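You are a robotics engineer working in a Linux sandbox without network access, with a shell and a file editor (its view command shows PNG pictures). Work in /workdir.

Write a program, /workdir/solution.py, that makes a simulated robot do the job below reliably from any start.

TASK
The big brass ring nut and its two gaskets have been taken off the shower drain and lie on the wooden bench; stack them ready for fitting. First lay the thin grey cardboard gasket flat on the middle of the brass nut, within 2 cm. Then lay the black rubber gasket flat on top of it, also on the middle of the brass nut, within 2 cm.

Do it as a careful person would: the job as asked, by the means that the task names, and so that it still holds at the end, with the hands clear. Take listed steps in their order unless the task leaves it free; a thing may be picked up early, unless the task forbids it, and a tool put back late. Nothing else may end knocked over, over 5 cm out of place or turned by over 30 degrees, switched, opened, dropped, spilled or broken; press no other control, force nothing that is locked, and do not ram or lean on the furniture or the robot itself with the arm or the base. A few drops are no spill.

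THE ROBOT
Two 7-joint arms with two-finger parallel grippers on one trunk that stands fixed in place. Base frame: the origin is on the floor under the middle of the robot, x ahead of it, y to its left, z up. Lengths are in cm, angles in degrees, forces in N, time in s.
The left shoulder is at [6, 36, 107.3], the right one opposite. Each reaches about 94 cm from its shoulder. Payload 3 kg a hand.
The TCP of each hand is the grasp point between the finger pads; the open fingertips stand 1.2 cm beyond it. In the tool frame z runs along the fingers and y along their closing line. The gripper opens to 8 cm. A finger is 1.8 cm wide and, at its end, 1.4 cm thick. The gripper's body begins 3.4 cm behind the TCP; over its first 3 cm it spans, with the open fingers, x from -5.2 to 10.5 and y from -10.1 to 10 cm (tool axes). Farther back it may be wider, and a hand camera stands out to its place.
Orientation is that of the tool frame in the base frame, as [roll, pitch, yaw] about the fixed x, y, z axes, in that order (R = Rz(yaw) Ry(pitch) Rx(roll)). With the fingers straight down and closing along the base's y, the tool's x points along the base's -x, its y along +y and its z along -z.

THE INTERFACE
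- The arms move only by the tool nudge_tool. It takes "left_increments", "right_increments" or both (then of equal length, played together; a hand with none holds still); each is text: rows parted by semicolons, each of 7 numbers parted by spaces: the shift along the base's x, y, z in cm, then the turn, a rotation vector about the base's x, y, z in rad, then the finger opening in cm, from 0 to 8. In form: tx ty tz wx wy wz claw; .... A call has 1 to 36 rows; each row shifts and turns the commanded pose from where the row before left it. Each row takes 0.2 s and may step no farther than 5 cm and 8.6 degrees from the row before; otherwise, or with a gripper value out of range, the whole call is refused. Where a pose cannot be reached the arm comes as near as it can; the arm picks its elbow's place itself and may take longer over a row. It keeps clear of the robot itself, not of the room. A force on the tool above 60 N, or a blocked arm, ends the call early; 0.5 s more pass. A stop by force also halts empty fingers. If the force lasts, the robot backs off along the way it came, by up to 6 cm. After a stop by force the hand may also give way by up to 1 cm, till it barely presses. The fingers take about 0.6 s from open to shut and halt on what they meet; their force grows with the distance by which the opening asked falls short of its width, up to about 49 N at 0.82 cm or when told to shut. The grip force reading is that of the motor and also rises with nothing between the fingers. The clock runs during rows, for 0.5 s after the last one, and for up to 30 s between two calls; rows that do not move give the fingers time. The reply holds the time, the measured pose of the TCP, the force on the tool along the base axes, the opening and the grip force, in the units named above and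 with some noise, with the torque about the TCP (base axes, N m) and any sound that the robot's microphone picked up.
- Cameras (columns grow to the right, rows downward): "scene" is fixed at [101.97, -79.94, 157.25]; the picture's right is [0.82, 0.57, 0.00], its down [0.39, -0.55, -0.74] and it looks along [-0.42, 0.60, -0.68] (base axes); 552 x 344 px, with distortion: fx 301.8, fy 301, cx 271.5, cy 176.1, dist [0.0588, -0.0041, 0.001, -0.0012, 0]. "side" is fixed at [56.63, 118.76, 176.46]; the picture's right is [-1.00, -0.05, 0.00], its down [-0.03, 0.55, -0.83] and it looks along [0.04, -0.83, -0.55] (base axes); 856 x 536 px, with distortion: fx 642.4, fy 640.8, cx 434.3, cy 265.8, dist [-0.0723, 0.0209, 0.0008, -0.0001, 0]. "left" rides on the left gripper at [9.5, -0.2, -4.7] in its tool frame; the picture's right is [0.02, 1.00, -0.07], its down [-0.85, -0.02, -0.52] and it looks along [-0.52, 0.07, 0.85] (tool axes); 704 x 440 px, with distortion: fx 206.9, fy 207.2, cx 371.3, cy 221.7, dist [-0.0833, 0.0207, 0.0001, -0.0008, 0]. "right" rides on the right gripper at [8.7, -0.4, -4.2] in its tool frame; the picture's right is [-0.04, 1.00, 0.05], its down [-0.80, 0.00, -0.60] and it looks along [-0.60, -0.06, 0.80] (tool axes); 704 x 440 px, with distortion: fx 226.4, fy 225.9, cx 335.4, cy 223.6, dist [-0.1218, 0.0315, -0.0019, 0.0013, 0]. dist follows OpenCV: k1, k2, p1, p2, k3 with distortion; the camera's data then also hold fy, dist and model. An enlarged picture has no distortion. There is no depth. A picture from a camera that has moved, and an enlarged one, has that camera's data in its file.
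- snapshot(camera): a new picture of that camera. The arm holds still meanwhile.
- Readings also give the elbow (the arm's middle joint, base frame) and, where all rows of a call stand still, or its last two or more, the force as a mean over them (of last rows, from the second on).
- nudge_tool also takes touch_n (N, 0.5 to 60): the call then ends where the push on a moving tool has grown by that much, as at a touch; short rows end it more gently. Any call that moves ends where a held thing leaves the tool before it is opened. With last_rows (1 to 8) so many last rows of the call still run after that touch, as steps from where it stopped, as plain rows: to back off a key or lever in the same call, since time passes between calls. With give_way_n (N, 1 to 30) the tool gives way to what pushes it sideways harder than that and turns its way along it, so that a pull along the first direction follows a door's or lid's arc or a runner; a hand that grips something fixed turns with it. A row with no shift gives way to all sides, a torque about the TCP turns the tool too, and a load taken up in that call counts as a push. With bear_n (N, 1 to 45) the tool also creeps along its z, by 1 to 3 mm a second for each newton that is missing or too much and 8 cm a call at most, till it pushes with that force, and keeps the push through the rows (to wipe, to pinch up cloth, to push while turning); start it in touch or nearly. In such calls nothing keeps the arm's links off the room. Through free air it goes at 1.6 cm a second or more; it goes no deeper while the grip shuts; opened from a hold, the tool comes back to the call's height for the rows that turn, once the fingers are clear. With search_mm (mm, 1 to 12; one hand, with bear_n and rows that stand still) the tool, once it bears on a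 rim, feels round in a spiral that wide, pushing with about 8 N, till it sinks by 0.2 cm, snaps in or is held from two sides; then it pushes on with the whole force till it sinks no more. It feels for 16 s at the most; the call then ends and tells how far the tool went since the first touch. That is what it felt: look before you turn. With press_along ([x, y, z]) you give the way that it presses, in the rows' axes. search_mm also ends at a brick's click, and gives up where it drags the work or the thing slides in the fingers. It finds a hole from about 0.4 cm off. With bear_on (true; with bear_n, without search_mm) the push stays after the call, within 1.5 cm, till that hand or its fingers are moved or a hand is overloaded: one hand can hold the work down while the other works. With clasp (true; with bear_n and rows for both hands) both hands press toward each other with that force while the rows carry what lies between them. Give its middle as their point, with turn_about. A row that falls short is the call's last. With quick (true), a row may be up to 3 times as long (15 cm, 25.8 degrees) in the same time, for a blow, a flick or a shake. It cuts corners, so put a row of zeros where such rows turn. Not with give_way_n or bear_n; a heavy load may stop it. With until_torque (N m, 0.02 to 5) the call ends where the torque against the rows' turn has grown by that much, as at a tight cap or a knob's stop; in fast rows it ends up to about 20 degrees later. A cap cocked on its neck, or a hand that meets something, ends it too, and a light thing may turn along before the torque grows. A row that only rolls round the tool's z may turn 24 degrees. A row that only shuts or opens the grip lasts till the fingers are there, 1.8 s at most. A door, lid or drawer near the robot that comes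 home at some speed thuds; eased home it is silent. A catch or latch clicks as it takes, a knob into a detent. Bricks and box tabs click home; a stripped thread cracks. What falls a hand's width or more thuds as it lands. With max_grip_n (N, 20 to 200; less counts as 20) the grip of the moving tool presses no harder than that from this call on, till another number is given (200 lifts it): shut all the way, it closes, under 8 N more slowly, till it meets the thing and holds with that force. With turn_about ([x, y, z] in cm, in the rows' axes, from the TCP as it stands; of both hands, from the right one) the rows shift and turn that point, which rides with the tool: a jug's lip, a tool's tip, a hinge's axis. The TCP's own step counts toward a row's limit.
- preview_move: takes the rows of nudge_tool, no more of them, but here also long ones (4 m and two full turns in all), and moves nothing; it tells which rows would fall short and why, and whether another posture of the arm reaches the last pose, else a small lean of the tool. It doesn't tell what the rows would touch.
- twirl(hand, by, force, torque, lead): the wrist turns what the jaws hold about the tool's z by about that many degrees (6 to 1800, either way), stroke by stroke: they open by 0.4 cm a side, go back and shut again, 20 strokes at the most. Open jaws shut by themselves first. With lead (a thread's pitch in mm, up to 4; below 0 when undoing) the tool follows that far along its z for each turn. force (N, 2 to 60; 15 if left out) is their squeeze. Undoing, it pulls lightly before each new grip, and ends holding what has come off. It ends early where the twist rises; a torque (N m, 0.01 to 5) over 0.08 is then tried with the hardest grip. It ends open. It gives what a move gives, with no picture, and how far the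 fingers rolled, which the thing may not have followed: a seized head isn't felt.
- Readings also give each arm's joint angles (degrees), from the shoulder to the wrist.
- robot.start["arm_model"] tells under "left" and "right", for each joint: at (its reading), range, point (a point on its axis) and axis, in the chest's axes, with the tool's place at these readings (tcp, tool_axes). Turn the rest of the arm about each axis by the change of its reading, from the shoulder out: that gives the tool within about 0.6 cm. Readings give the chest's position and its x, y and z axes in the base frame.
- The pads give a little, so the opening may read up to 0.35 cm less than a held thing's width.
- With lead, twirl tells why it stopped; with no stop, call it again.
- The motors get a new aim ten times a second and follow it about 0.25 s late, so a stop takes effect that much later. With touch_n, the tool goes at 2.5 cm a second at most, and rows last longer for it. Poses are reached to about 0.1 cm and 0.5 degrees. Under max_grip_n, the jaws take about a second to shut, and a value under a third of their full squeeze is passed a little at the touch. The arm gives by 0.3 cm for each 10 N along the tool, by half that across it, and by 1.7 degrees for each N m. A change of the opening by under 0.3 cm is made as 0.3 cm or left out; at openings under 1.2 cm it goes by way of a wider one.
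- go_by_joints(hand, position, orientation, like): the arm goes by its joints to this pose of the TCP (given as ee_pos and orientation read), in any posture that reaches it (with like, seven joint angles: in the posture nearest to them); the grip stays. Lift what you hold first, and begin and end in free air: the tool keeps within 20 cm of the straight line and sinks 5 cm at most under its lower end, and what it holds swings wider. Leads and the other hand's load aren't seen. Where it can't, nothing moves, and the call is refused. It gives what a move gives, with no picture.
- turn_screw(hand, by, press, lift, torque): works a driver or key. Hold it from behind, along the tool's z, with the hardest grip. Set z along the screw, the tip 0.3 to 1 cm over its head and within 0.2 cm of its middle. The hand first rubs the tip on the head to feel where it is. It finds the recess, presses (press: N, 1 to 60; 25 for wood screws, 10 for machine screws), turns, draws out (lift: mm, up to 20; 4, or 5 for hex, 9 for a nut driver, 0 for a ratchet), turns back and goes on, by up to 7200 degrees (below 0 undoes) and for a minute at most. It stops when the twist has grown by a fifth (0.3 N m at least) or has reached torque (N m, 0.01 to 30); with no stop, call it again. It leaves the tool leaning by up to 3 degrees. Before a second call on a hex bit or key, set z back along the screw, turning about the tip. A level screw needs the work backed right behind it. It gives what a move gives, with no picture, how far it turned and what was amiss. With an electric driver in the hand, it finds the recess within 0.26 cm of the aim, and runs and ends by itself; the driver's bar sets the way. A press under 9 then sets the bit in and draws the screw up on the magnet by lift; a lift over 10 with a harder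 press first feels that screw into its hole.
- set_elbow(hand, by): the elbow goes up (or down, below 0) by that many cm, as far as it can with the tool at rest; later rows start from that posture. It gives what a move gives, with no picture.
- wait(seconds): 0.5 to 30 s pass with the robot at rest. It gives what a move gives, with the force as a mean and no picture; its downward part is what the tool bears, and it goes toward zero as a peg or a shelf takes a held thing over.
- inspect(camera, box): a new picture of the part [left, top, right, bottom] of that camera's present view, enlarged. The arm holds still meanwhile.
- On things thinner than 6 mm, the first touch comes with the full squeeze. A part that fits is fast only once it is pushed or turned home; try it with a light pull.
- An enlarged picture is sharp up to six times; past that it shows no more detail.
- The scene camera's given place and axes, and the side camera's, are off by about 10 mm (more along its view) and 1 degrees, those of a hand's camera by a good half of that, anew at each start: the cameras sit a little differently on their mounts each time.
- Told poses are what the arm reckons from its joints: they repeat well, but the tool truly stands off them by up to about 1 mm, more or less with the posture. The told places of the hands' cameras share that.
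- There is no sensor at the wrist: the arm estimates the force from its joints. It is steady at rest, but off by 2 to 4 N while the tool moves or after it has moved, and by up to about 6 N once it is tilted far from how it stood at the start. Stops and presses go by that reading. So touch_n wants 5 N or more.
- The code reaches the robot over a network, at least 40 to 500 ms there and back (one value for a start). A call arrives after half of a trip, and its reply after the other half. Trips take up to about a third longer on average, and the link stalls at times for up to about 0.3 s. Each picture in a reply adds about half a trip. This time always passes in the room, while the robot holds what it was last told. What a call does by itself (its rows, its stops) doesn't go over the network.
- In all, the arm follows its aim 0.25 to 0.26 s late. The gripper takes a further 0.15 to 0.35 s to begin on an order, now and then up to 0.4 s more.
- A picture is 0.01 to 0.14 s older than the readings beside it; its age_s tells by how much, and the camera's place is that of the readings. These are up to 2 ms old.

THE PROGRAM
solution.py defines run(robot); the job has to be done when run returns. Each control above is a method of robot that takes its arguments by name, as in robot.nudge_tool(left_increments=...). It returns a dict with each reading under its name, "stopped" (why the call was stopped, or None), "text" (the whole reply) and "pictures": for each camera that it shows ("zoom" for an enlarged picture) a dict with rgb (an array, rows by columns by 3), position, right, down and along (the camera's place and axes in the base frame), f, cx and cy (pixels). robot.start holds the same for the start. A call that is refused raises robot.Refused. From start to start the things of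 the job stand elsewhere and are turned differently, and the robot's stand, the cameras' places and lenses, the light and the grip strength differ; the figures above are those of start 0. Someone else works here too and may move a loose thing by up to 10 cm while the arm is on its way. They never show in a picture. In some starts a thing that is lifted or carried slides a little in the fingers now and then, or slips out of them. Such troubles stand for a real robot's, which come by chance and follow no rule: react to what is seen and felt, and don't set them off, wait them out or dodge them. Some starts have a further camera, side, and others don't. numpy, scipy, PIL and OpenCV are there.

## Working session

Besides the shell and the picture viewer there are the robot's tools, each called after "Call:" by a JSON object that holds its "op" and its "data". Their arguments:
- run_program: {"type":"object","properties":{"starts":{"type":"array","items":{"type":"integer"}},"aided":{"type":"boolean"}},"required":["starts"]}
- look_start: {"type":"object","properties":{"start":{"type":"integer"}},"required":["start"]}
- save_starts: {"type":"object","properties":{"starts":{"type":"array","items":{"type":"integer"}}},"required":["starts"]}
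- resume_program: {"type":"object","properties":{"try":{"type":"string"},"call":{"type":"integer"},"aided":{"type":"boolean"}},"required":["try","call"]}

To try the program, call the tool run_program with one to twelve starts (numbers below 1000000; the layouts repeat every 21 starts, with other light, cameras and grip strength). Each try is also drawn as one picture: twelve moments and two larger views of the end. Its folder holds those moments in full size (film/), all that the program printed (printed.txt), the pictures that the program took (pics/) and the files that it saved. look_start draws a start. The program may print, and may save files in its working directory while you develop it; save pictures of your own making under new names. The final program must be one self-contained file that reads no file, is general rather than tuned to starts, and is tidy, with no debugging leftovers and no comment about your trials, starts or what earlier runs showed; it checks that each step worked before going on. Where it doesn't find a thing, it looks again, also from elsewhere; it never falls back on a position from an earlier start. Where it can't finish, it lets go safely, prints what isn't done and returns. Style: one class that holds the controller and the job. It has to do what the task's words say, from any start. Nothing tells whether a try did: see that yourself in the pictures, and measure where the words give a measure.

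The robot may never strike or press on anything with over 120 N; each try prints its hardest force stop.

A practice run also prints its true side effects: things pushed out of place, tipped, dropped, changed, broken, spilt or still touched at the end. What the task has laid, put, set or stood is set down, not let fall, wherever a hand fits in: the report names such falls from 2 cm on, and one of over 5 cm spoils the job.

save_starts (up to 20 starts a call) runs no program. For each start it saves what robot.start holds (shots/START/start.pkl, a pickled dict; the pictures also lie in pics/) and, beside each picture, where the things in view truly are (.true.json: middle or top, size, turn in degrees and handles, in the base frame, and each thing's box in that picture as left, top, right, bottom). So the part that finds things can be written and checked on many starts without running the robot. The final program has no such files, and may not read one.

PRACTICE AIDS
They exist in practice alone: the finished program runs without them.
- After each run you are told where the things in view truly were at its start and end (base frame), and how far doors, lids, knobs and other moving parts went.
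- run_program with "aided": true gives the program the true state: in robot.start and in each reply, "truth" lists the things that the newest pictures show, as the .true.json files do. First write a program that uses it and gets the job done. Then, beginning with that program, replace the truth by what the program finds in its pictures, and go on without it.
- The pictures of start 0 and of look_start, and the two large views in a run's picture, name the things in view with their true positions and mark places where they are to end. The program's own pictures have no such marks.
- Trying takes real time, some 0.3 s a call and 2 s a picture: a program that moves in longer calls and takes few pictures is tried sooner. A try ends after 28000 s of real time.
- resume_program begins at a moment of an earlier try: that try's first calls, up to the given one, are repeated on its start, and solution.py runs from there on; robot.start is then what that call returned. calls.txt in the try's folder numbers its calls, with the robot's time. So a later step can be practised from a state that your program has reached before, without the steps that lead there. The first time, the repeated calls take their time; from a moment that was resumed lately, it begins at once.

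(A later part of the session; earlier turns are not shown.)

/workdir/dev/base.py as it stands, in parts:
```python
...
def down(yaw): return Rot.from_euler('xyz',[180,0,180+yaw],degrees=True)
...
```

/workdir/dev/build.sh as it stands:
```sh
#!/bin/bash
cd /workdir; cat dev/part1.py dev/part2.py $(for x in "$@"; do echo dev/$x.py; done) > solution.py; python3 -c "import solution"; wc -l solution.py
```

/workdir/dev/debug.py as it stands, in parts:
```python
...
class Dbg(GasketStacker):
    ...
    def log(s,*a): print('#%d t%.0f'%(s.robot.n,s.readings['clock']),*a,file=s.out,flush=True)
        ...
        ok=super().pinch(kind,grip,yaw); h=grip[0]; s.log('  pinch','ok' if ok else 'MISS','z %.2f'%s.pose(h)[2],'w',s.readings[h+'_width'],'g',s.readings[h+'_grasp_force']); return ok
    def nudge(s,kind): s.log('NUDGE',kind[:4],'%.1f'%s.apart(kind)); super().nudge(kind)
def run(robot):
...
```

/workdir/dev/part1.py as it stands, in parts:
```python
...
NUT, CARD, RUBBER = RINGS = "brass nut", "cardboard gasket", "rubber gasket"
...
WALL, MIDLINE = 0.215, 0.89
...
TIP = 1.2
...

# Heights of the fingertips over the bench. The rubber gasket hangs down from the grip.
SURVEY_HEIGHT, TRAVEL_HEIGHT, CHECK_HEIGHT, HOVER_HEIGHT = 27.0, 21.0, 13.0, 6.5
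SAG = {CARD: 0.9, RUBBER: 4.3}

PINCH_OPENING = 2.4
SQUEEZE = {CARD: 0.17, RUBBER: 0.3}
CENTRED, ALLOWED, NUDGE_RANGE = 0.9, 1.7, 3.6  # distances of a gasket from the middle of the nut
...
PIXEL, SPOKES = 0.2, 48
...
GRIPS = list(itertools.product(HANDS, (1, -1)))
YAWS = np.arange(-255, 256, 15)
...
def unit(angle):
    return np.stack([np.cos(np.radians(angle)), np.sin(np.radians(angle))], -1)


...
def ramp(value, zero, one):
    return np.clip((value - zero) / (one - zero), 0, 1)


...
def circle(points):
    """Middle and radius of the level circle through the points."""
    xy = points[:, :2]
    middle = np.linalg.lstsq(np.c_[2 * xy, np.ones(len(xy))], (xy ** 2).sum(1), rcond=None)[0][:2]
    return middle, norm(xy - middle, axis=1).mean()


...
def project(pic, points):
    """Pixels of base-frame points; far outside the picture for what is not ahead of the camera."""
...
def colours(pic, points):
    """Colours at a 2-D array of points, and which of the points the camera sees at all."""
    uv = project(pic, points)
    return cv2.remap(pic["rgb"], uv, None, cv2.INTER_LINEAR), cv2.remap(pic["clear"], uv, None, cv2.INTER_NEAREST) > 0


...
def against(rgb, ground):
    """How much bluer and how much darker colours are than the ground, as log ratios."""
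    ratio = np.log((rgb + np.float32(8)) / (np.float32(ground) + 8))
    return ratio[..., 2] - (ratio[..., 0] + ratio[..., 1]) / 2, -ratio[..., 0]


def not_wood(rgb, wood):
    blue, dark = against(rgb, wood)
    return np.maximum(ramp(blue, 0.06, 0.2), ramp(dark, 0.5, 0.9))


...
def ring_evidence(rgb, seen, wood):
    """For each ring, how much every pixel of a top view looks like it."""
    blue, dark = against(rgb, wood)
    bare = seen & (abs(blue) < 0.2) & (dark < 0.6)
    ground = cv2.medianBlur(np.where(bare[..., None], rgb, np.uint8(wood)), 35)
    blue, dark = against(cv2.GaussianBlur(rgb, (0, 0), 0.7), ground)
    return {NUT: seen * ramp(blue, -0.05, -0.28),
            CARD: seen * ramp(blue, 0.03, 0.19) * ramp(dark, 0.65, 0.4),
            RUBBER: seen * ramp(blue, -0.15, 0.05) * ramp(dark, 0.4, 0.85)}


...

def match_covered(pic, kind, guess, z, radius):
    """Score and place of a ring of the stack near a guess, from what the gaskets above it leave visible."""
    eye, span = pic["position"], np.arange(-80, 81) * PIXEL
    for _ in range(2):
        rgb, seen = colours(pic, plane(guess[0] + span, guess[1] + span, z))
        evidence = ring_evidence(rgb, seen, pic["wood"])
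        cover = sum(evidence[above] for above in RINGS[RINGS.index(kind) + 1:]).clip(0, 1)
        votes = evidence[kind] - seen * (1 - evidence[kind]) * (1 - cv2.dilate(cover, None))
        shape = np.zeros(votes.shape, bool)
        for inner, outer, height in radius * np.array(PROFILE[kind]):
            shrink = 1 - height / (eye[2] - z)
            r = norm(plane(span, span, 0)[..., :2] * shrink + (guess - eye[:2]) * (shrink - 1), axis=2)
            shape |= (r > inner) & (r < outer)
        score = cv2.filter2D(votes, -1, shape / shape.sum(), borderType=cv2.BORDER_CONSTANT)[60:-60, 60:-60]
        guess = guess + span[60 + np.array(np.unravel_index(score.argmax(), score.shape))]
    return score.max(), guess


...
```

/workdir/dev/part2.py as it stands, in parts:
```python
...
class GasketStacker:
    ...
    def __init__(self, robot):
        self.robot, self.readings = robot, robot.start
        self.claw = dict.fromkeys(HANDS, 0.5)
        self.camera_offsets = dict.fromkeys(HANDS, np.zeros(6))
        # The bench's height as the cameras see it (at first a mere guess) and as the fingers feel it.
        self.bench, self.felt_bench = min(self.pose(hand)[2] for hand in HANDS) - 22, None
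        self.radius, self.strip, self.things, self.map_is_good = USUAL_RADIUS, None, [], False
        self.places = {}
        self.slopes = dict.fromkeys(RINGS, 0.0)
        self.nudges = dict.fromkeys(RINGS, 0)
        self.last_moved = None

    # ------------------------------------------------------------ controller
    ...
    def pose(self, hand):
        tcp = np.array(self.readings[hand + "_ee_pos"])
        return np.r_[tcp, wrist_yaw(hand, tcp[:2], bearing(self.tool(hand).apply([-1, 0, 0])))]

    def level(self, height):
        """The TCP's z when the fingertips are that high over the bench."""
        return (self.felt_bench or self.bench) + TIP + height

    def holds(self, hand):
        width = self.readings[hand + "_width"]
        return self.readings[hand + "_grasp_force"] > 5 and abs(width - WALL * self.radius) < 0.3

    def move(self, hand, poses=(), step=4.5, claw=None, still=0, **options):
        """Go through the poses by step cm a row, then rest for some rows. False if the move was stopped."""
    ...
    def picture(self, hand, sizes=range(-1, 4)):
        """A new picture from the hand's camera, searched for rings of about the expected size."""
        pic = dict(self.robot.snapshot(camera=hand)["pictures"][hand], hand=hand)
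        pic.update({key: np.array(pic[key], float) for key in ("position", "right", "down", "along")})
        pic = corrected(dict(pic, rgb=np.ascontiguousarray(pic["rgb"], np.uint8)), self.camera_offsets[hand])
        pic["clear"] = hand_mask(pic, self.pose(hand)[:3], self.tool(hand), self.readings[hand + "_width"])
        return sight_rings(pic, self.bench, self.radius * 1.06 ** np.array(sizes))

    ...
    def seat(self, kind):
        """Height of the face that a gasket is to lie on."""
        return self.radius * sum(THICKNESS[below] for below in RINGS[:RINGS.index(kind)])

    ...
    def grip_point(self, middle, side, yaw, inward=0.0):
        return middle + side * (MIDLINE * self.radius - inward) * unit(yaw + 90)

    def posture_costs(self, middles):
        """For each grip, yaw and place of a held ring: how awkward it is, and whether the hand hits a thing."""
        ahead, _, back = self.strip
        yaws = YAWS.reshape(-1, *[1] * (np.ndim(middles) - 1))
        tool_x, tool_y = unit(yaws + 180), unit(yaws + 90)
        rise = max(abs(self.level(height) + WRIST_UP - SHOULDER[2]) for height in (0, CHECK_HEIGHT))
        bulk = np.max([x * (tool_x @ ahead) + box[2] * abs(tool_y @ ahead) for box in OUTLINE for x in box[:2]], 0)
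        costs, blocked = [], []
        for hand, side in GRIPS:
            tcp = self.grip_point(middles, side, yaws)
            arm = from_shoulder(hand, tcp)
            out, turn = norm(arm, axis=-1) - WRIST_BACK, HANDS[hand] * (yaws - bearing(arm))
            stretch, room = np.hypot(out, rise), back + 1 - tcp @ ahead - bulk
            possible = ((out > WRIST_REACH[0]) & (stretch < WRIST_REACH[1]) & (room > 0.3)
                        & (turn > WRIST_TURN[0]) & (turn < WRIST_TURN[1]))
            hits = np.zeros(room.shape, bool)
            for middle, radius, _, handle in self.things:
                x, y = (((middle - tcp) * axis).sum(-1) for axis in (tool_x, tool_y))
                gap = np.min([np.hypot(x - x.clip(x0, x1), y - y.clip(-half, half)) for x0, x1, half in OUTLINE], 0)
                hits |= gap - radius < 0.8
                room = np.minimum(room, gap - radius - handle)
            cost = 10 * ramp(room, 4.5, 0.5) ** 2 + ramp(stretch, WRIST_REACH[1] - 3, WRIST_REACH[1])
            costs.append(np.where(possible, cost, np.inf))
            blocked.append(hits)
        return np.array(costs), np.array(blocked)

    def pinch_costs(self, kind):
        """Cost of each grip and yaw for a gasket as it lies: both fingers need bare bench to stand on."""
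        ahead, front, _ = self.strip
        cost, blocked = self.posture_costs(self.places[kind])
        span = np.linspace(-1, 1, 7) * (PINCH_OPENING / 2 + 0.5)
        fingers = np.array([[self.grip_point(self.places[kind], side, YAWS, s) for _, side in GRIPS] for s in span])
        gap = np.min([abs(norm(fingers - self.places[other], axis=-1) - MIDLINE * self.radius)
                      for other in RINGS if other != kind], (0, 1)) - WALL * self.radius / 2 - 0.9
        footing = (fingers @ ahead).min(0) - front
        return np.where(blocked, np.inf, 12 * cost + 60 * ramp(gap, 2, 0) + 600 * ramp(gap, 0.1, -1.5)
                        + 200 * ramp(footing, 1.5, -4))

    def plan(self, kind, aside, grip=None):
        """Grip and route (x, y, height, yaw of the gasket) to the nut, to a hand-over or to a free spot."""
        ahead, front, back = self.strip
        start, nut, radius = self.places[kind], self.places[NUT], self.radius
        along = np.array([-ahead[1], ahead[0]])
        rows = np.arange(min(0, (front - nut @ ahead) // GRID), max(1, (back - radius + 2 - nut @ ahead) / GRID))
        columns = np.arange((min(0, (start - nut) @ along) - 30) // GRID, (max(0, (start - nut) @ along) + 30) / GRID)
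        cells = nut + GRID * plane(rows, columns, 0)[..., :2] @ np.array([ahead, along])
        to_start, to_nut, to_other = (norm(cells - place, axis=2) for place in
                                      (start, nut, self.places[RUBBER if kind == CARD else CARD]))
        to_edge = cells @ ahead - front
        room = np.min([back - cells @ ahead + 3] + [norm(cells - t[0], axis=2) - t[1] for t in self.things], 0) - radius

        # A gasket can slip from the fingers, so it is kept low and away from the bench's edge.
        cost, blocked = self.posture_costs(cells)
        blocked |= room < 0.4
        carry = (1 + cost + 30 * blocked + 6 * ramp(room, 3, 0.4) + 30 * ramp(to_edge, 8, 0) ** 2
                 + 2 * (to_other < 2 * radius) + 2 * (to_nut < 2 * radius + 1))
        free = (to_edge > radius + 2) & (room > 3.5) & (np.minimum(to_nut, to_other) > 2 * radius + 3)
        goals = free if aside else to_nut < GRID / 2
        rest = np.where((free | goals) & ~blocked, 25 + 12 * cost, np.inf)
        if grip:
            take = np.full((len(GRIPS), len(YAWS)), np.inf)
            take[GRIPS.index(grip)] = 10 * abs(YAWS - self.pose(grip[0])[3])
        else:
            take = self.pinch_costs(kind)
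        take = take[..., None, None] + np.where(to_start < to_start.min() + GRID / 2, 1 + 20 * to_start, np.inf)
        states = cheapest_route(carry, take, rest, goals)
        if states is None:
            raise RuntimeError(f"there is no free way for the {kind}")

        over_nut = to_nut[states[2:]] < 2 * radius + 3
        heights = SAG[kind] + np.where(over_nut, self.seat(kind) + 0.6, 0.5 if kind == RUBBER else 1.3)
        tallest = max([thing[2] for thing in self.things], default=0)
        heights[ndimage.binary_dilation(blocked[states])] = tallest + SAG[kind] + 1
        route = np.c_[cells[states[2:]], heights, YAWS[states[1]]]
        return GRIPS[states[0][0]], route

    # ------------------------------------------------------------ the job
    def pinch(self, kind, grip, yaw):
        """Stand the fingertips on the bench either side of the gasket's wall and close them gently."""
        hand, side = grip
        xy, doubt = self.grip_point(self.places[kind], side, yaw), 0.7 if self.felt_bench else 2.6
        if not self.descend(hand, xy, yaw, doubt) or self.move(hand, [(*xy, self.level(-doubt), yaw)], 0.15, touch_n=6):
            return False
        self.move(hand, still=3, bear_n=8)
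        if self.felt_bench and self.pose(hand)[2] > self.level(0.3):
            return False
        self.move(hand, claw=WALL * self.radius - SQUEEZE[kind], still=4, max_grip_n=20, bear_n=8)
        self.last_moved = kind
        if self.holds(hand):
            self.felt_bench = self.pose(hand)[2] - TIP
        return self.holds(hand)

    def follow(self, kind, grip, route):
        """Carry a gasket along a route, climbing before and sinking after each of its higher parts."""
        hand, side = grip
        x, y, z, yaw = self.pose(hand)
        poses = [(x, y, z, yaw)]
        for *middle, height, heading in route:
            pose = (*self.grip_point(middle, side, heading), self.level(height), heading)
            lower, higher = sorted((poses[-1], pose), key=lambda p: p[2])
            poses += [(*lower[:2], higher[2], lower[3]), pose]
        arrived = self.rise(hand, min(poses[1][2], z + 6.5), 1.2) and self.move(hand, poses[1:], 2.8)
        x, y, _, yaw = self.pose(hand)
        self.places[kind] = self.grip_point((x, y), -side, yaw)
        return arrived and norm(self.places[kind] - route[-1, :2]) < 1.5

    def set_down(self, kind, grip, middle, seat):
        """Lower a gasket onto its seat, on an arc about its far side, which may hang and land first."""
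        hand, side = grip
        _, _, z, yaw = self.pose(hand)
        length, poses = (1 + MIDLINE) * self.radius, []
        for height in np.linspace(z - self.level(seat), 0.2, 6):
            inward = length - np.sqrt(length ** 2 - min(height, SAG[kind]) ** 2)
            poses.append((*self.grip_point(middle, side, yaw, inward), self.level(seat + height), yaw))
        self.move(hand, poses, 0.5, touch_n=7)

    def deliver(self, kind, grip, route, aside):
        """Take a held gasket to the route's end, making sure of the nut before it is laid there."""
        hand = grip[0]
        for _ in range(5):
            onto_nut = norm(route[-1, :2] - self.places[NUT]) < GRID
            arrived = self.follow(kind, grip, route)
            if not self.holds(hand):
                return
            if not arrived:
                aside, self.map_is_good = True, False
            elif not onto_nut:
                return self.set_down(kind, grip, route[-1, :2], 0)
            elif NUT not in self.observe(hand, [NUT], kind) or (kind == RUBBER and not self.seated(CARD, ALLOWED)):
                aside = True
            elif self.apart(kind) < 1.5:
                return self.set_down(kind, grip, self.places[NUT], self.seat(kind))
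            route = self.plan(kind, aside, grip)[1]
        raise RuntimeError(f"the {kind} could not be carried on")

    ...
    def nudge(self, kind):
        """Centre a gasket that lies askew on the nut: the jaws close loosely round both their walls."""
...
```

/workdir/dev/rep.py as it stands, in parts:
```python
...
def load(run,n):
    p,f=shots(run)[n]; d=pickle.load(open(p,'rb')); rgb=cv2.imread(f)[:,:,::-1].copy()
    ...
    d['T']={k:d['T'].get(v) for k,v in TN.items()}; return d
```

View /workdir/dev/m.png

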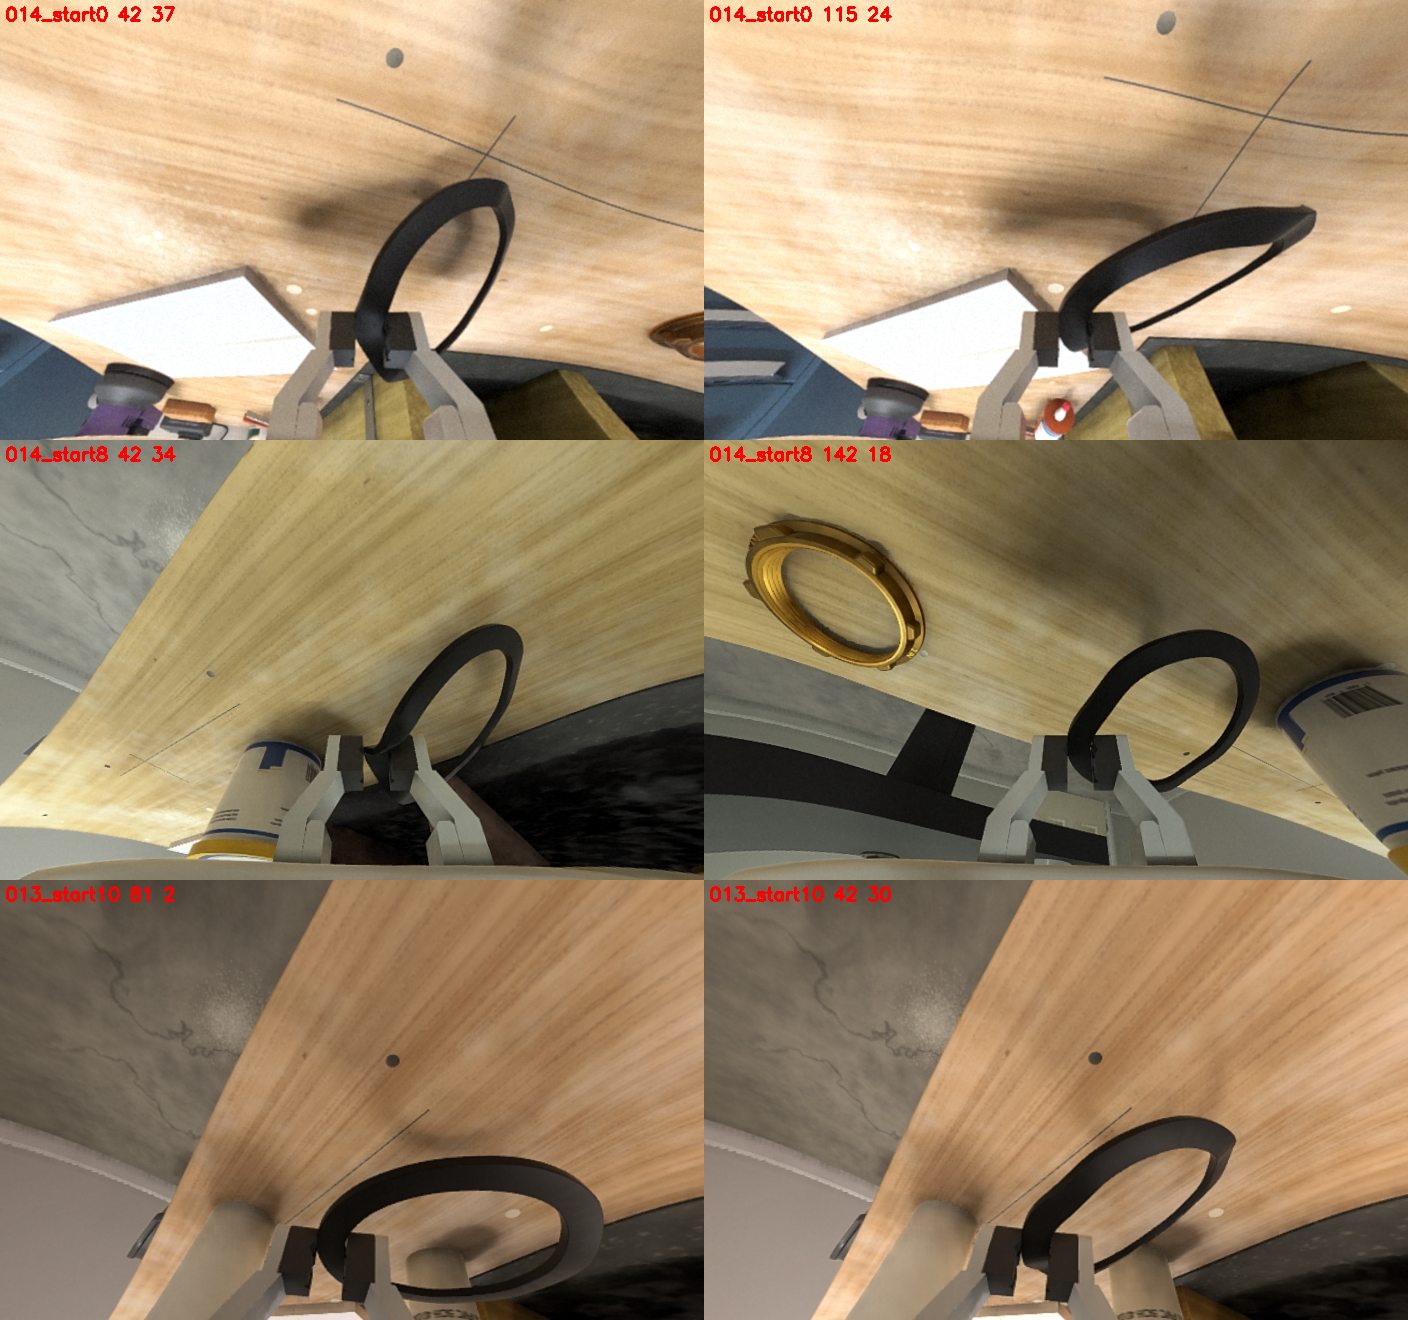

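```bash
cd /workdir; cat > dev/hang.py <<'E'
import sys; sys.path.insert(0,'dev'); from rep import *; from solution import *
def hanging_shape(pic, tips, inward, radius):
    droop, bend, twist = (np.radians(a).reshape(-1,1,1) for a in np.meshgrid(np.arange(0,76,3),np.arange(-15,31,15)+.1,np.arange(-36,37,4)))
    ring = np.array([0.62,0.82,0.96,1.16])[:,None,None]*unit(np.linspace(30,330,SPOKES))
    s, t = MIDLINE-ring[...,0], ring[...,1]
    angle = droop + bend*(s/1.89-1)
    out = s*np.cos(angle) - t*np.sin(twist)*np.sin(angle); down = s*np.sin(angle)+t*np.sin(twist)*np.cos(angle); across=t*np.cos(twist)
    P = tips + radius*np.stack([out,across,down],-1)@np.array([[*inward,0],[-inward[1],inward[0],0],[0,0,-1]])
    rgb, seen = colours(pic, P.reshape(len(P),-1,3))
    blue, dark = against(rgb, pic['wood'])
    black = np.where(seen, ramp(dark,0.4,0.85)*ramp(blue,-0.15,0.05), 0.4).reshape(P.shape[:3])
    score = black.mean(2)@[-0.2,0.5,0.5,-0.2]
    k=score.argmax(); sag=tips[2]-P[:,2,:,2].min(1); near=score>score[k]-0.03
    return P[k],score[k],np.degrees([droop[k,0,0],bend[k,0,0],twist[k,0,0]]).round(),sag[k],sag[near].min(),sag[near].max()
if __name__=='__main__':
  ims=[]
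  for run in sys.argv[1:]:
    L=open(f'runs/{run}/log.txt').read().splitlines(); done=set()
    for l in L:
        m=re.match(r'#(\d+) .*  g (\S+) \S+ POSE (\[.*\]) (\S+) (\S+)',l)
        if not m or float(m[2])<3: continue
        d=load(run,int(m[1])); pose=np.array(eval(m[3])); side=int(m[4]); t=d['T'][RUBBER]['tilt']
        if t//2 in done: continue
        done.add(t//2)
        P,*r=hanging_shape(d['pic'],pose[:3]-[0,0,TIP-0.2],-side*unit(pose[3]+90),d['radius'])
        print(run,m[1],'tilt',t,'tips %.1f'%(pose[2]-float(m[5])),[np.round(x,2).tolist() for x in r])
        im=d['pic']['rgb'][:,:,::-1].copy()
        for q in project(d['pic'],P[1:3]).reshape(-1,2): cv2.circle(im,tuple(map(int,q)),1,(0,0,255),-1)
        im=im[110:,(290 if project(d['pic'],P[1])[:,0].mean()>350 else 50):][:,:360].copy(); cv2.putText(im,f'{run[4:]} {t} sag{r[2]:.1f}',(5,20),0,0.6,(255,0,0),2); ims.append(im)
  while len(ims)%5: ims.append(ims[0]*0)
  cv2.imwrite('dev/m.png',np.vstack([np.hstack(ims[i:i+5]) for i in range(0,len(ims),5)]))
E
python3 dev/hang.py 013_start19 013_start5 013_start10 014_start0 014_start8 014_start11
```

```text
013_start19 42 tilt 23 tips 7.1 [0.62, [21.0, 0.0, 0.0], 3.78, 3.78, 3.78]
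013_start19 44 tilt 24 tips 7.5 [0.7, [21.0, 0.0, -4.0], 3.81, 3.81, 3.81]
013_start5 42 tilt 19 tips 7.0 [0.62, [18.0, 15.0, -4.0], 2.89, 2.89, 2.95]
013_start10 42 tilt 30 tips 7.2 [0.75, [27.0, 0.0, 0.0], 4.29, 4.29, 4.29]
013_start10 55 tilt 27 tips 7.1 [0.77, [24.0, 0.0, 0.0], 3.84, 3.84, 3.84]
013_start10 68 tilt 5 tips 7.1 [0.67, [3.0, -15.0, 0.0], 0.9, 0.9, 1.55]
013_start10 70 tilt 28 tips 7.5 [0.75, [24.0, 0.0, 0.0], 3.84, 3.84, 3.84]
013_start10 81 tilt 2 tips 7.1 [0.65, [3.0, 0.0, 0.0], 0.49, 0.49, 1.23]
013_start10 107 tilt 22 tips 7.1 [0.67, [21.0, 15.0, 8.0], 3.41, 3.41, 3.41]
013_start10 109 tilt 21 tips 7.5 [0.66, [21.0, 15.0, 8.0], 3.41, 2.95, 3.41]
014_start0 42 tilt 37 tips 7.1 [0.56, [30.0, 15.0, 8.0], 5.34, 5.34, 9.64]
014_start0 115 tilt 24 tips 7.0 [0.52, [39.0, 15.0, -36.0], 7.36, 3.18, 7.71]
014_start0 139 tilt 27 tips 7.1 [0.59, [21.0, 0.0, 0.0], 3.82, 3.82, 4.3]
014_start8 42 tilt 34 tips 7.2 [0.66, [27.0, 15.0, 4.0], 4.15, 4.15, 4.56]
014_start8 44 tilt 33 tips 7.4 [0.63, [27.0, 15.0, 4.0], 4.15, 4.15, 4.15]
014_start8 129 tilt 21 tips 7.1 [0.71, [18.0, 15.0, 4.0], 2.82, 2.82, 2.82]
014_start8 131 tilt 22 tips 7.5 [0.68, [18.0, 15.0, 4.0], 2.82, 2.82, 3.26]
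014_start8 142 tilt 18 tips 7.3 [0.7, [12.0, 0.0, 8.0], 2.11, 2.11, 2.11]
014_start11 54 tilt 19 tips 7.2 [0.7, [18.0, 15.0, -8.0], 2.97, 2.97, 3.06]
014_start11 67 tilt 28 tips 7.2 [0.68, [27.0, 15.0, -12.0], 4.4, 4.4, 4.4]
014_start11 91 tilt 20 tips 7.1 [0.71, [18.0, 15.0, -12.0], 3.06, 3.06, 3.06]
```

View /workdir/dev/m.png

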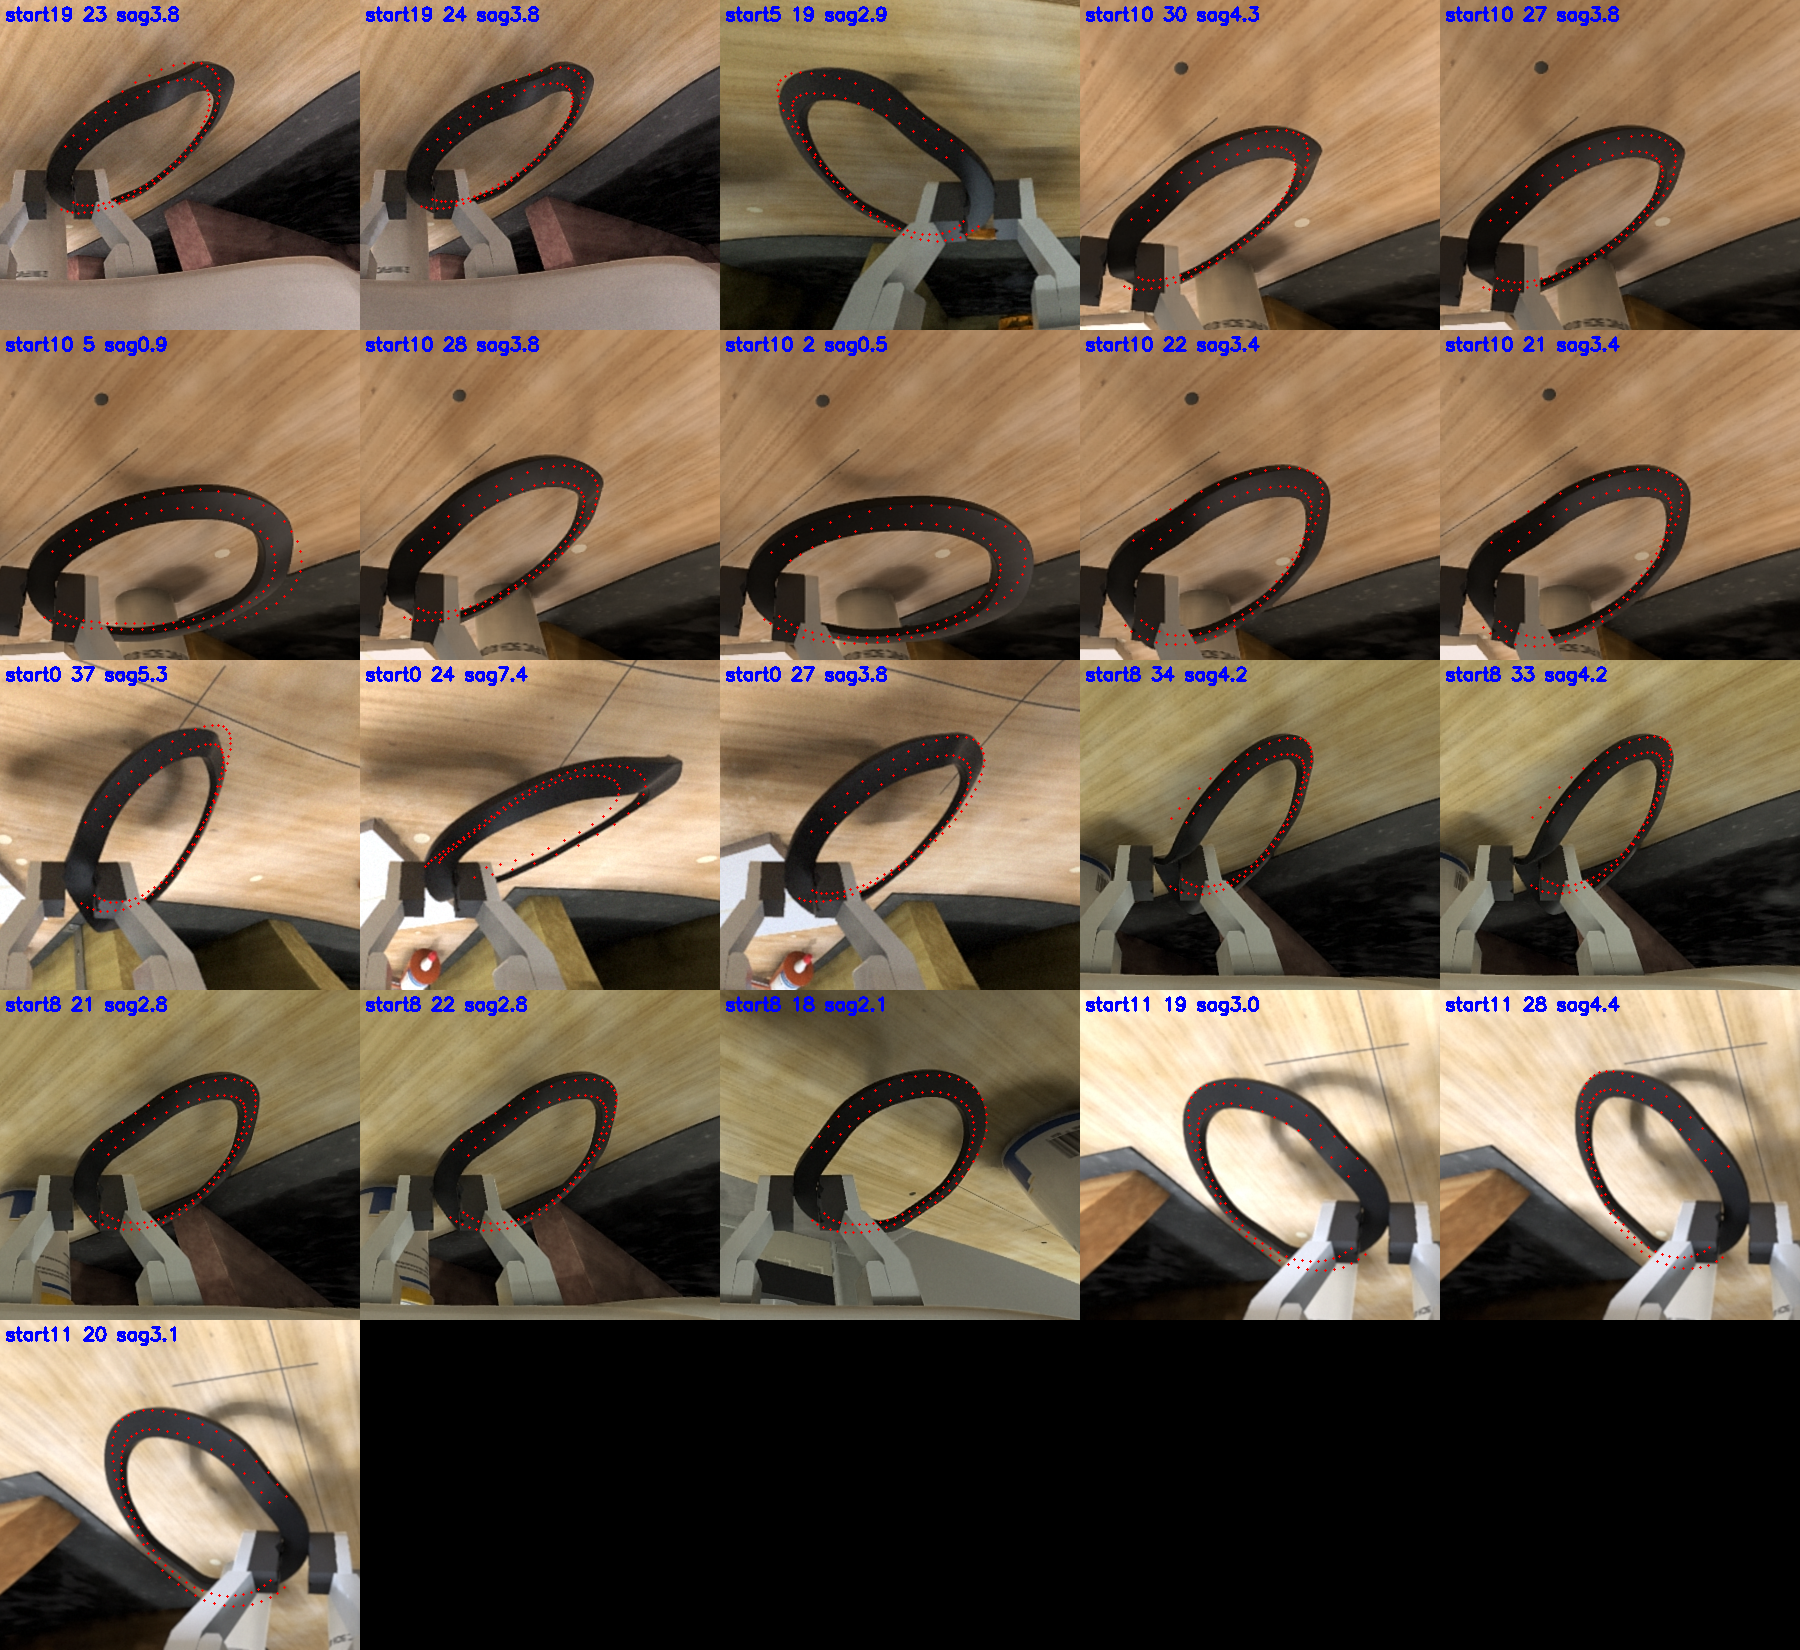

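```bash
cd /workdir; python3 - <<'E'
p=open('dev/part1.py').read()
p=p.replace('''def match_covered''','''def hanging_depth(pic, tips, inward, radius):
    """How far the rubber gasket hangs below the fingertips, from the leaning ring that fits it best."""
    leans = Rotation.from_euler("xyz", list(itertools.product(range(-16, 17, 4), range(0, 45, 2), (-8, 0, 8))), True)
    circles = np.array([0.62, 0.82, 0.96, 1.16])[:, None, None] * unit(np.linspace(-150, 150, SPOKES)) + (MIDLINE, 0)
    turns = (Rotation.from_euler("z", inward, degrees=True) * leans).as_matrix()
    points = tips + radius * circles.reshape(-1, 2) @ turns[..., :2].swapaxes(1, 2)
    rgb, seen = colours(pic, points)
    black = np.where(seen, blackness(*against(rgb, pic["wood"])), 0.4).reshape(len(points), 4, -1).mean(2)
    return tips[2] - points[(black @ (-0.2, 0.5, 0.5, -0.2)).argmax(), :, 2].min()


def match_covered''')
p=p.replace('''def not_wood(''','''def blackness(blue, dark):
    return ramp(blue, -0.15, 0.05) * ramp(dark, 0.4, 0.85)


def not_wood(''')
p=p.replace("RUBBER: seen * ramp(blue, -0.15, 0.05) * ramp(dark, 0.4, 0.85)}","RUBBER: seen * blackness(blue, dark)}")
p=p.replace("RUBBER: 0.3}","RUBBER: 0.35}")
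open('dev/part1.py','w').write(p)
E
dev/build.sh; cat > /tmp/d.py <<'E'
import sys; sys.path.insert(0,'dev'); from rep import *; from solution import *
for run in sys.argv[1:]:
    L=open(f'runs/{run}/log.txt').read().splitlines(); o=[]
    for l in L:
        m=re.match(r'#(\d+) .*  g (\S+) \S+ POSE (\[.*\]) (\S+) (\S+)',l)
        if not m or float(m[2])<3: continue
        d=load(run,int(m[1])); pose=np.array(eval(m[3])); side=int(m[4]); t=d['T'][RUBBER]['tilt']
        o.append('%d:%.1f'%(t,hanging_depth(d['pic'],pose[:3]-[0,0,TIP-0.2],pose[3]-90*side,d['radius'])))
    print(run,*o)
E
python3 /tmp/d.py 013_start19 013_start5 013_start10 014_start0 014_start8 014_start11
```

```text
881 solution.py
013_start19 23:4.0 24:4.0 24:4.0 24:4.0 24:4.0 24:4.0 24:4.0 24:4.0 24:4.0 24:4.0 24:4.2 24:4.2 25:4.2 24:4.2 24:3.8 23:4.2 24:4.2 24:4.2 24:4.2 24:4.2
013_start5 19:3.1 19:3.1 19:2.9 19:2.9 19:2.9 19:2.9 19:2.9 19:2.9 19:2.9 19:2.9 19:3.1 19:3.1 19:2.9 19:2.9 19:2.9 19:2.9 19:2.9 19:2.9 19:2.9 18:2.9
013_start10 30:4.6 30:4.6 27:4.3 27:4.3 5:1.6 28:4.3 2:0.7 2:0.7 28:4.6 28:4.3 22:3.1 21:3.1 21:3.1 21:3.1 21:3.1 21:3.1 22:3.1 22:3.4 22:3.4 23:3.4
014_start0 37:6.0 37:6.0 37:6.3 37:6.0 37:5.8 37:6.0 37:6.0 37:6.0 24:3.7 24:3.7 27:4.4 27:4.4
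014_start8 34:4.3 33:4.3 34:4.3 33:4.5 34:4.6 33:4.6 33:4.6 33:4.2 33:4.2 34:4.6 34:4.5 34:4.5 21:2.8 22:3.2 18:2.4 18:2.4 18:2.4 18:2.6
014_start11 19:3.1 19:3.1 28:4.9 28:4.9 20:3.1 19:3.1 19:3.1 20:3.1 20:3.1 19:3.0 19:3.1
```

```bash
cd /workdir; python3 dev/offline.py 9 11 13 15 18 20 | cut -c1-260
```

```text
9 [ 0.5 -0.5  0.5] [[64, 29, 3, 16, 0]] card l+1 yaw 45..45 top 3 edge 2.7 | rubb r-1 yaw 45..45 top 6 edge 8.7
11 [-0.5 -1.   0. ] [[74, -24, 3, 15, 0], [63, -20, 3, 12, 0]] card l-1 yaw -30..-30 top 3 edge 9.6 | rubb r+1 yaw 75..75 top 6 edge -0.9
13 [-1.  -2.5  0. ] [[77, -15, 6, 11, 0], [64, 28, 3, 15, 0]] card l+1 yaw 15..15 top 3 edge 9.5 | rubb r+1 yaw 60..30 top 6 edge 3.5
15 [ 2. -4.  2.] [[75, -10, 6, 11, 0]] card l-1 yaw -60..-60 top 2 edge 8.0 | card r-1 yaw -45..-45 top 3 edge 2.0 | rubb r-1 yaw -15..-15 top 6 edge 8.0
18 [-1.  -1.   0.5] [[69, -53, 3, 13, 0], [63, 5, 3, 11, 0], [62, 47, 7, 18, 4]] card r-1 yaw -45..-15 top 3 edge 1.1 | rubb r+1 yaw 60..90 top 6 edge 20.6
20 [ 0.5 -1.5  0. ] [[78, 36, 7, 12, 0], [70, 10, 3, 17, 0], [81, 1, 3, 17, 0]] card r-1 yaw -30..-15 top 3 edge 2.7 | rubb r-1 yaw -15..-15 top 6 edge 8.7
```

View /workdir/dev/m.png

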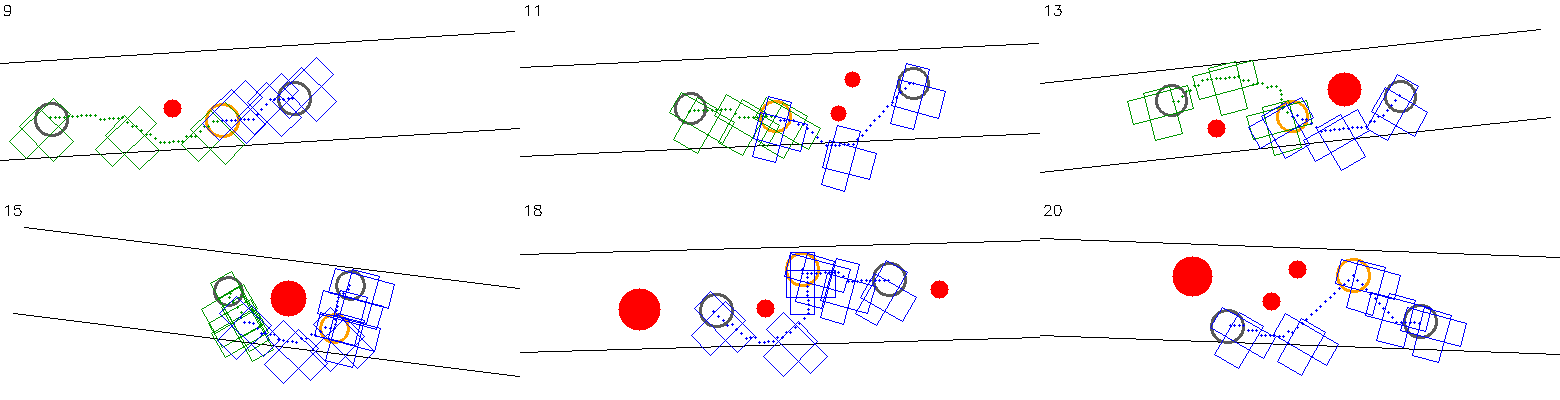

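```bash
cd /workdir; python3 - <<'E'
p=open('dev/part1.py').read()
p=p.replace('''# Heights of the fingertips over the bench. The rubber gasket hangs down from the grip.
''','''# Heights of the fingertips over the bench; how far a gasket usually hangs below them, and its clearance.
''').replace("SAG = {CARD: 0.9, RUBBER: 4.3}","SAG, CLEARANCE = {CARD: 0.6, RUBBER: 4.0}, 1.0")
open('dev/part1.py','w').write(p)
p=open('dev/part2.py').read()
def rep(a,b):
    global p
    assert p.count(a)==1,a
    p=p.replace(a,b)
rep('"_grasp_force"] > 5 and','"_grasp_force"] > 3 and')
rep("cost = 10 * ramp(room, 4.5, 0.5) ** 2 + ramp(stretch,","cost = 150 * ramp(room, 5, 0.5) ** 4 + 3 * ramp(stretch,")
rep("np.inf, 12 * cost + 60","np.inf, 2 * cost + 60")
rep('''        carry = (1 + cost + 30 * blocked + 6 * ramp(room, 3, 0.4) + 30 * ramp(to_edge, 8, 0) ** 2
''','''        carry = (1 + cost + np.where(blocked, 30, 60 * ramp(room, 3.5, 0.4) ** 4) + 120 * ramp(to_edge, 9, 0) ** 4
''')
rep("np.where(blocked, 30, 60 * ramp(room, 3.5, 0.4) ** 4)","60 * np.maximum(blocked, ramp(room, 3.5, 0.4) ** 4)")
rep("25 + 12 * cost","25 + 2 * cost")
rep('''        over_nut = to_nut[states[2:]] < 2 * radius + 3
        heights = SAG[kind] + np.where(over_nut, self.seat(kind) + 0.6, 0.5 if kind == RUBBER else 1.3)
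        tallest = max([thing[2] for thing in self.things], default=0)
        heights[ndimage.binary_dilation(blocked[states])] = tallest + SAG[kind] + 1
        route = np.c_[cells[states[2:]], heights, YAWS[states[1]]]
        return GRIPS[states[0][0]], route
''','''        heights = np.where(to_nut[states[2:]] < 2 * radius + 4, self.seat(kind), 0.5 * (kind == CARD))
        heights[ndimage.binary_dilation(blocked[states])] = max([thing[2] for thing in self.things], default=0)
        return GRIPS[states[0][0]], np.c_[cells[states[2:]], heights, YAWS[states[1]]]
''')
rep('''"""Grip and route (x, y, height, yaw of the gasket) to the nut, to a hand-over or to a free spot."""''','''"""Grip and route (the gasket's x and y, height to clear, yaw) to the nut, a hand-over or a free spot."""''')
rep("SQUEEZE[kind], still=4,","SQUEEZE[kind], still=6,")
rep("pose = (*self.grip_point(middle, side, heading), self.level(height), heading)","pose = (*self.grip_point(middle, side, heading), self.level(height + CLEARANCE + self.sag), heading)")
rep("self.move(hand, poses[1:], 2.8)","self.move(hand, poses[1:], 3.2)")
rep('''    def set_down(self, kind, grip, middle, seat):''','''    def carry(self, kind, grip, route):
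        """Follow a route; before the rubber gasket passes over anything, see how far it hangs down."""
        (hand, side), step_up = grip, np.argmax(route[:, 2] > 0)
        if kind == RUBBER and route[:, 2].any():
            if not self.follow(kind, grip, route[:step_up + 1]):
                return False
            *tcp, yaw = self.pose(hand)
            depth = hanging_depth(self.picture(hand), np.subtract(tcp, (0, 0, TIP - 0.2)), yaw - 90 * side, self.radius)
            self.sag, route = max(depth, 0.8 * SAG[kind]), route[step_up:]
        return self.follow(kind, grip, route)

    def set_down(self, grip, middle, seat):''')
rep("min(height, SAG[kind])","min(height, self.sag)")
rep("arrived = self.follow(kind, grip, route)","arrived = self.carry(kind, grip, route)")
p=p.replace("self.set_down(kind, grip,","self.set_down(grip,")
rep("        self.last_moved = kind\n","        self.last_moved, self.sag = kind, SAG[kind]\n")
rep("        self.last_moved = None\n","        self.last_moved, self.sag = None, 0.0\n")
open('dev/part2.py','w').write(p)
p=open('dev/debug.py').read()
rep("    def nudge(s,kind)","    def set_down(s,*a): s.log('  set_down sag %.1f'%s.sag); super().set_down(*a)\n    def nudge(s,kind)")
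open('dev/debug.py','w').write(p)
E
dev/build.sh debug; python3 dev/offline.py | cut -d']' -f1,2- | sed 's/\[.*\]//' | cut -c1-200
```

```text
939 solution.py
0  card l+1 yaw 15..15 top 0 edge 13.0 | card r-1 yaw -45..-45 top 1 edge 13.0 | rubb r-1 yaw 15..15 top 2 edge 14.5
1  card l+1 yaw 15..15 top 1 edge 19.6 | rubb r+1 yaw 150..150 top 0 edge 9.1 | rubb l-1 yaw -180..-135 top 1 edge 16.6
2  card l-1 yaw -75..-120 top 0 edge 10.5 | card l+1 yaw -180..-180 top 1 edge 7.5 | card l-1 yaw 0..0 top 1 edge 7.5 | rubb l-1 yaw -30..-30 top 1 edge 10.5
3  card l-1 yaw 30..0 top 1 edge 18.6 | rubb l-1 yaw -15..-15 top 1 edge 6.6
4  card r-1 yaw 240..240 top 1 edge 7.5 | rubb r+1 yaw 15..15 top 2 edge 7.5
5  card r-1 yaw -15..-15 top 1 edge 7.6 | rubb r+1 yaw 0..0 top 1 edge 6.1
6  card r-1 yaw -30..-30 top 1 edge 6.9 | rubb r+1 yaw 30..30 top 1 edge 6.9
7  card l-1 yaw -105..-105 top 0 edge 17.1 | card r-1 yaw -45..-45 top 1 edge 17.1 | rubb r-1 yaw -15..-15 top 1 edge 17.1
8  card l-1 yaw 60..60 top 1 edge 5.4 | rubb r-1 yaw -45..-45 top 1 edge 8.4
9  card l-1 yaw -30..-15 top 1 edge 2.7 | rubb r-1 yaw 45..45 top 2 edge 8.7
10  card r-1 yaw 15..15 top 1 edge 5.9 | rubb r-1 yaw -75..-75 top 1 edge 11.9
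11  card l-1 yaw -45..-45 top 1 edge 9.6 | rubb r-1 yaw -30..-30 top 1 edge -0.9
12  card l-1 yaw 15..15 top 1 edge 14.7 | rubb l-1 yaw 15..15 top 1 edge 14.7
13  card l+1 yaw 0..0 top 0 edge 18.5 | card l-1 yaw 15..-30 top 15 edge 9.5 | rubb r+1 yaw 60..15 top 1 edge 3.5
14  card l-1 yaw -30..-30 top 1 edge 11.4 | rubb r+1 yaw 45..45 top 2 edge 11.4
15  card l-1 yaw -90..-90 top 0 edge 8.0 | card r-1 yaw -45..0 top 1 edge 2.0 | rubb r-1 yaw -15..-15 top 1 edge 8.0
16  card l-1 yaw -60..-60 top 1 edge 8.5 | rubb r-1 yaw -15..-30 top 2 edge 5.5
17  card l-1 yaw 75..75 top 1 edge 4.6 | rubb r-1 yaw 0..0 top 2 edge 9.1
18  card r-1 yaw -45..-15 top 1 edge 1.1 | rubb r-1 yaw -60..-15 top 2 edge 20.6
19  card l-1 yaw 60..60 top 1 edge 9.0 | rubb r-1 yaw -45..-45 top 2 edge 9.0
20  card r-1 yaw -30..-30 top 1 edge 2.7 | rubb r-1 yaw -15..-15 top 2 edge 8.7
```

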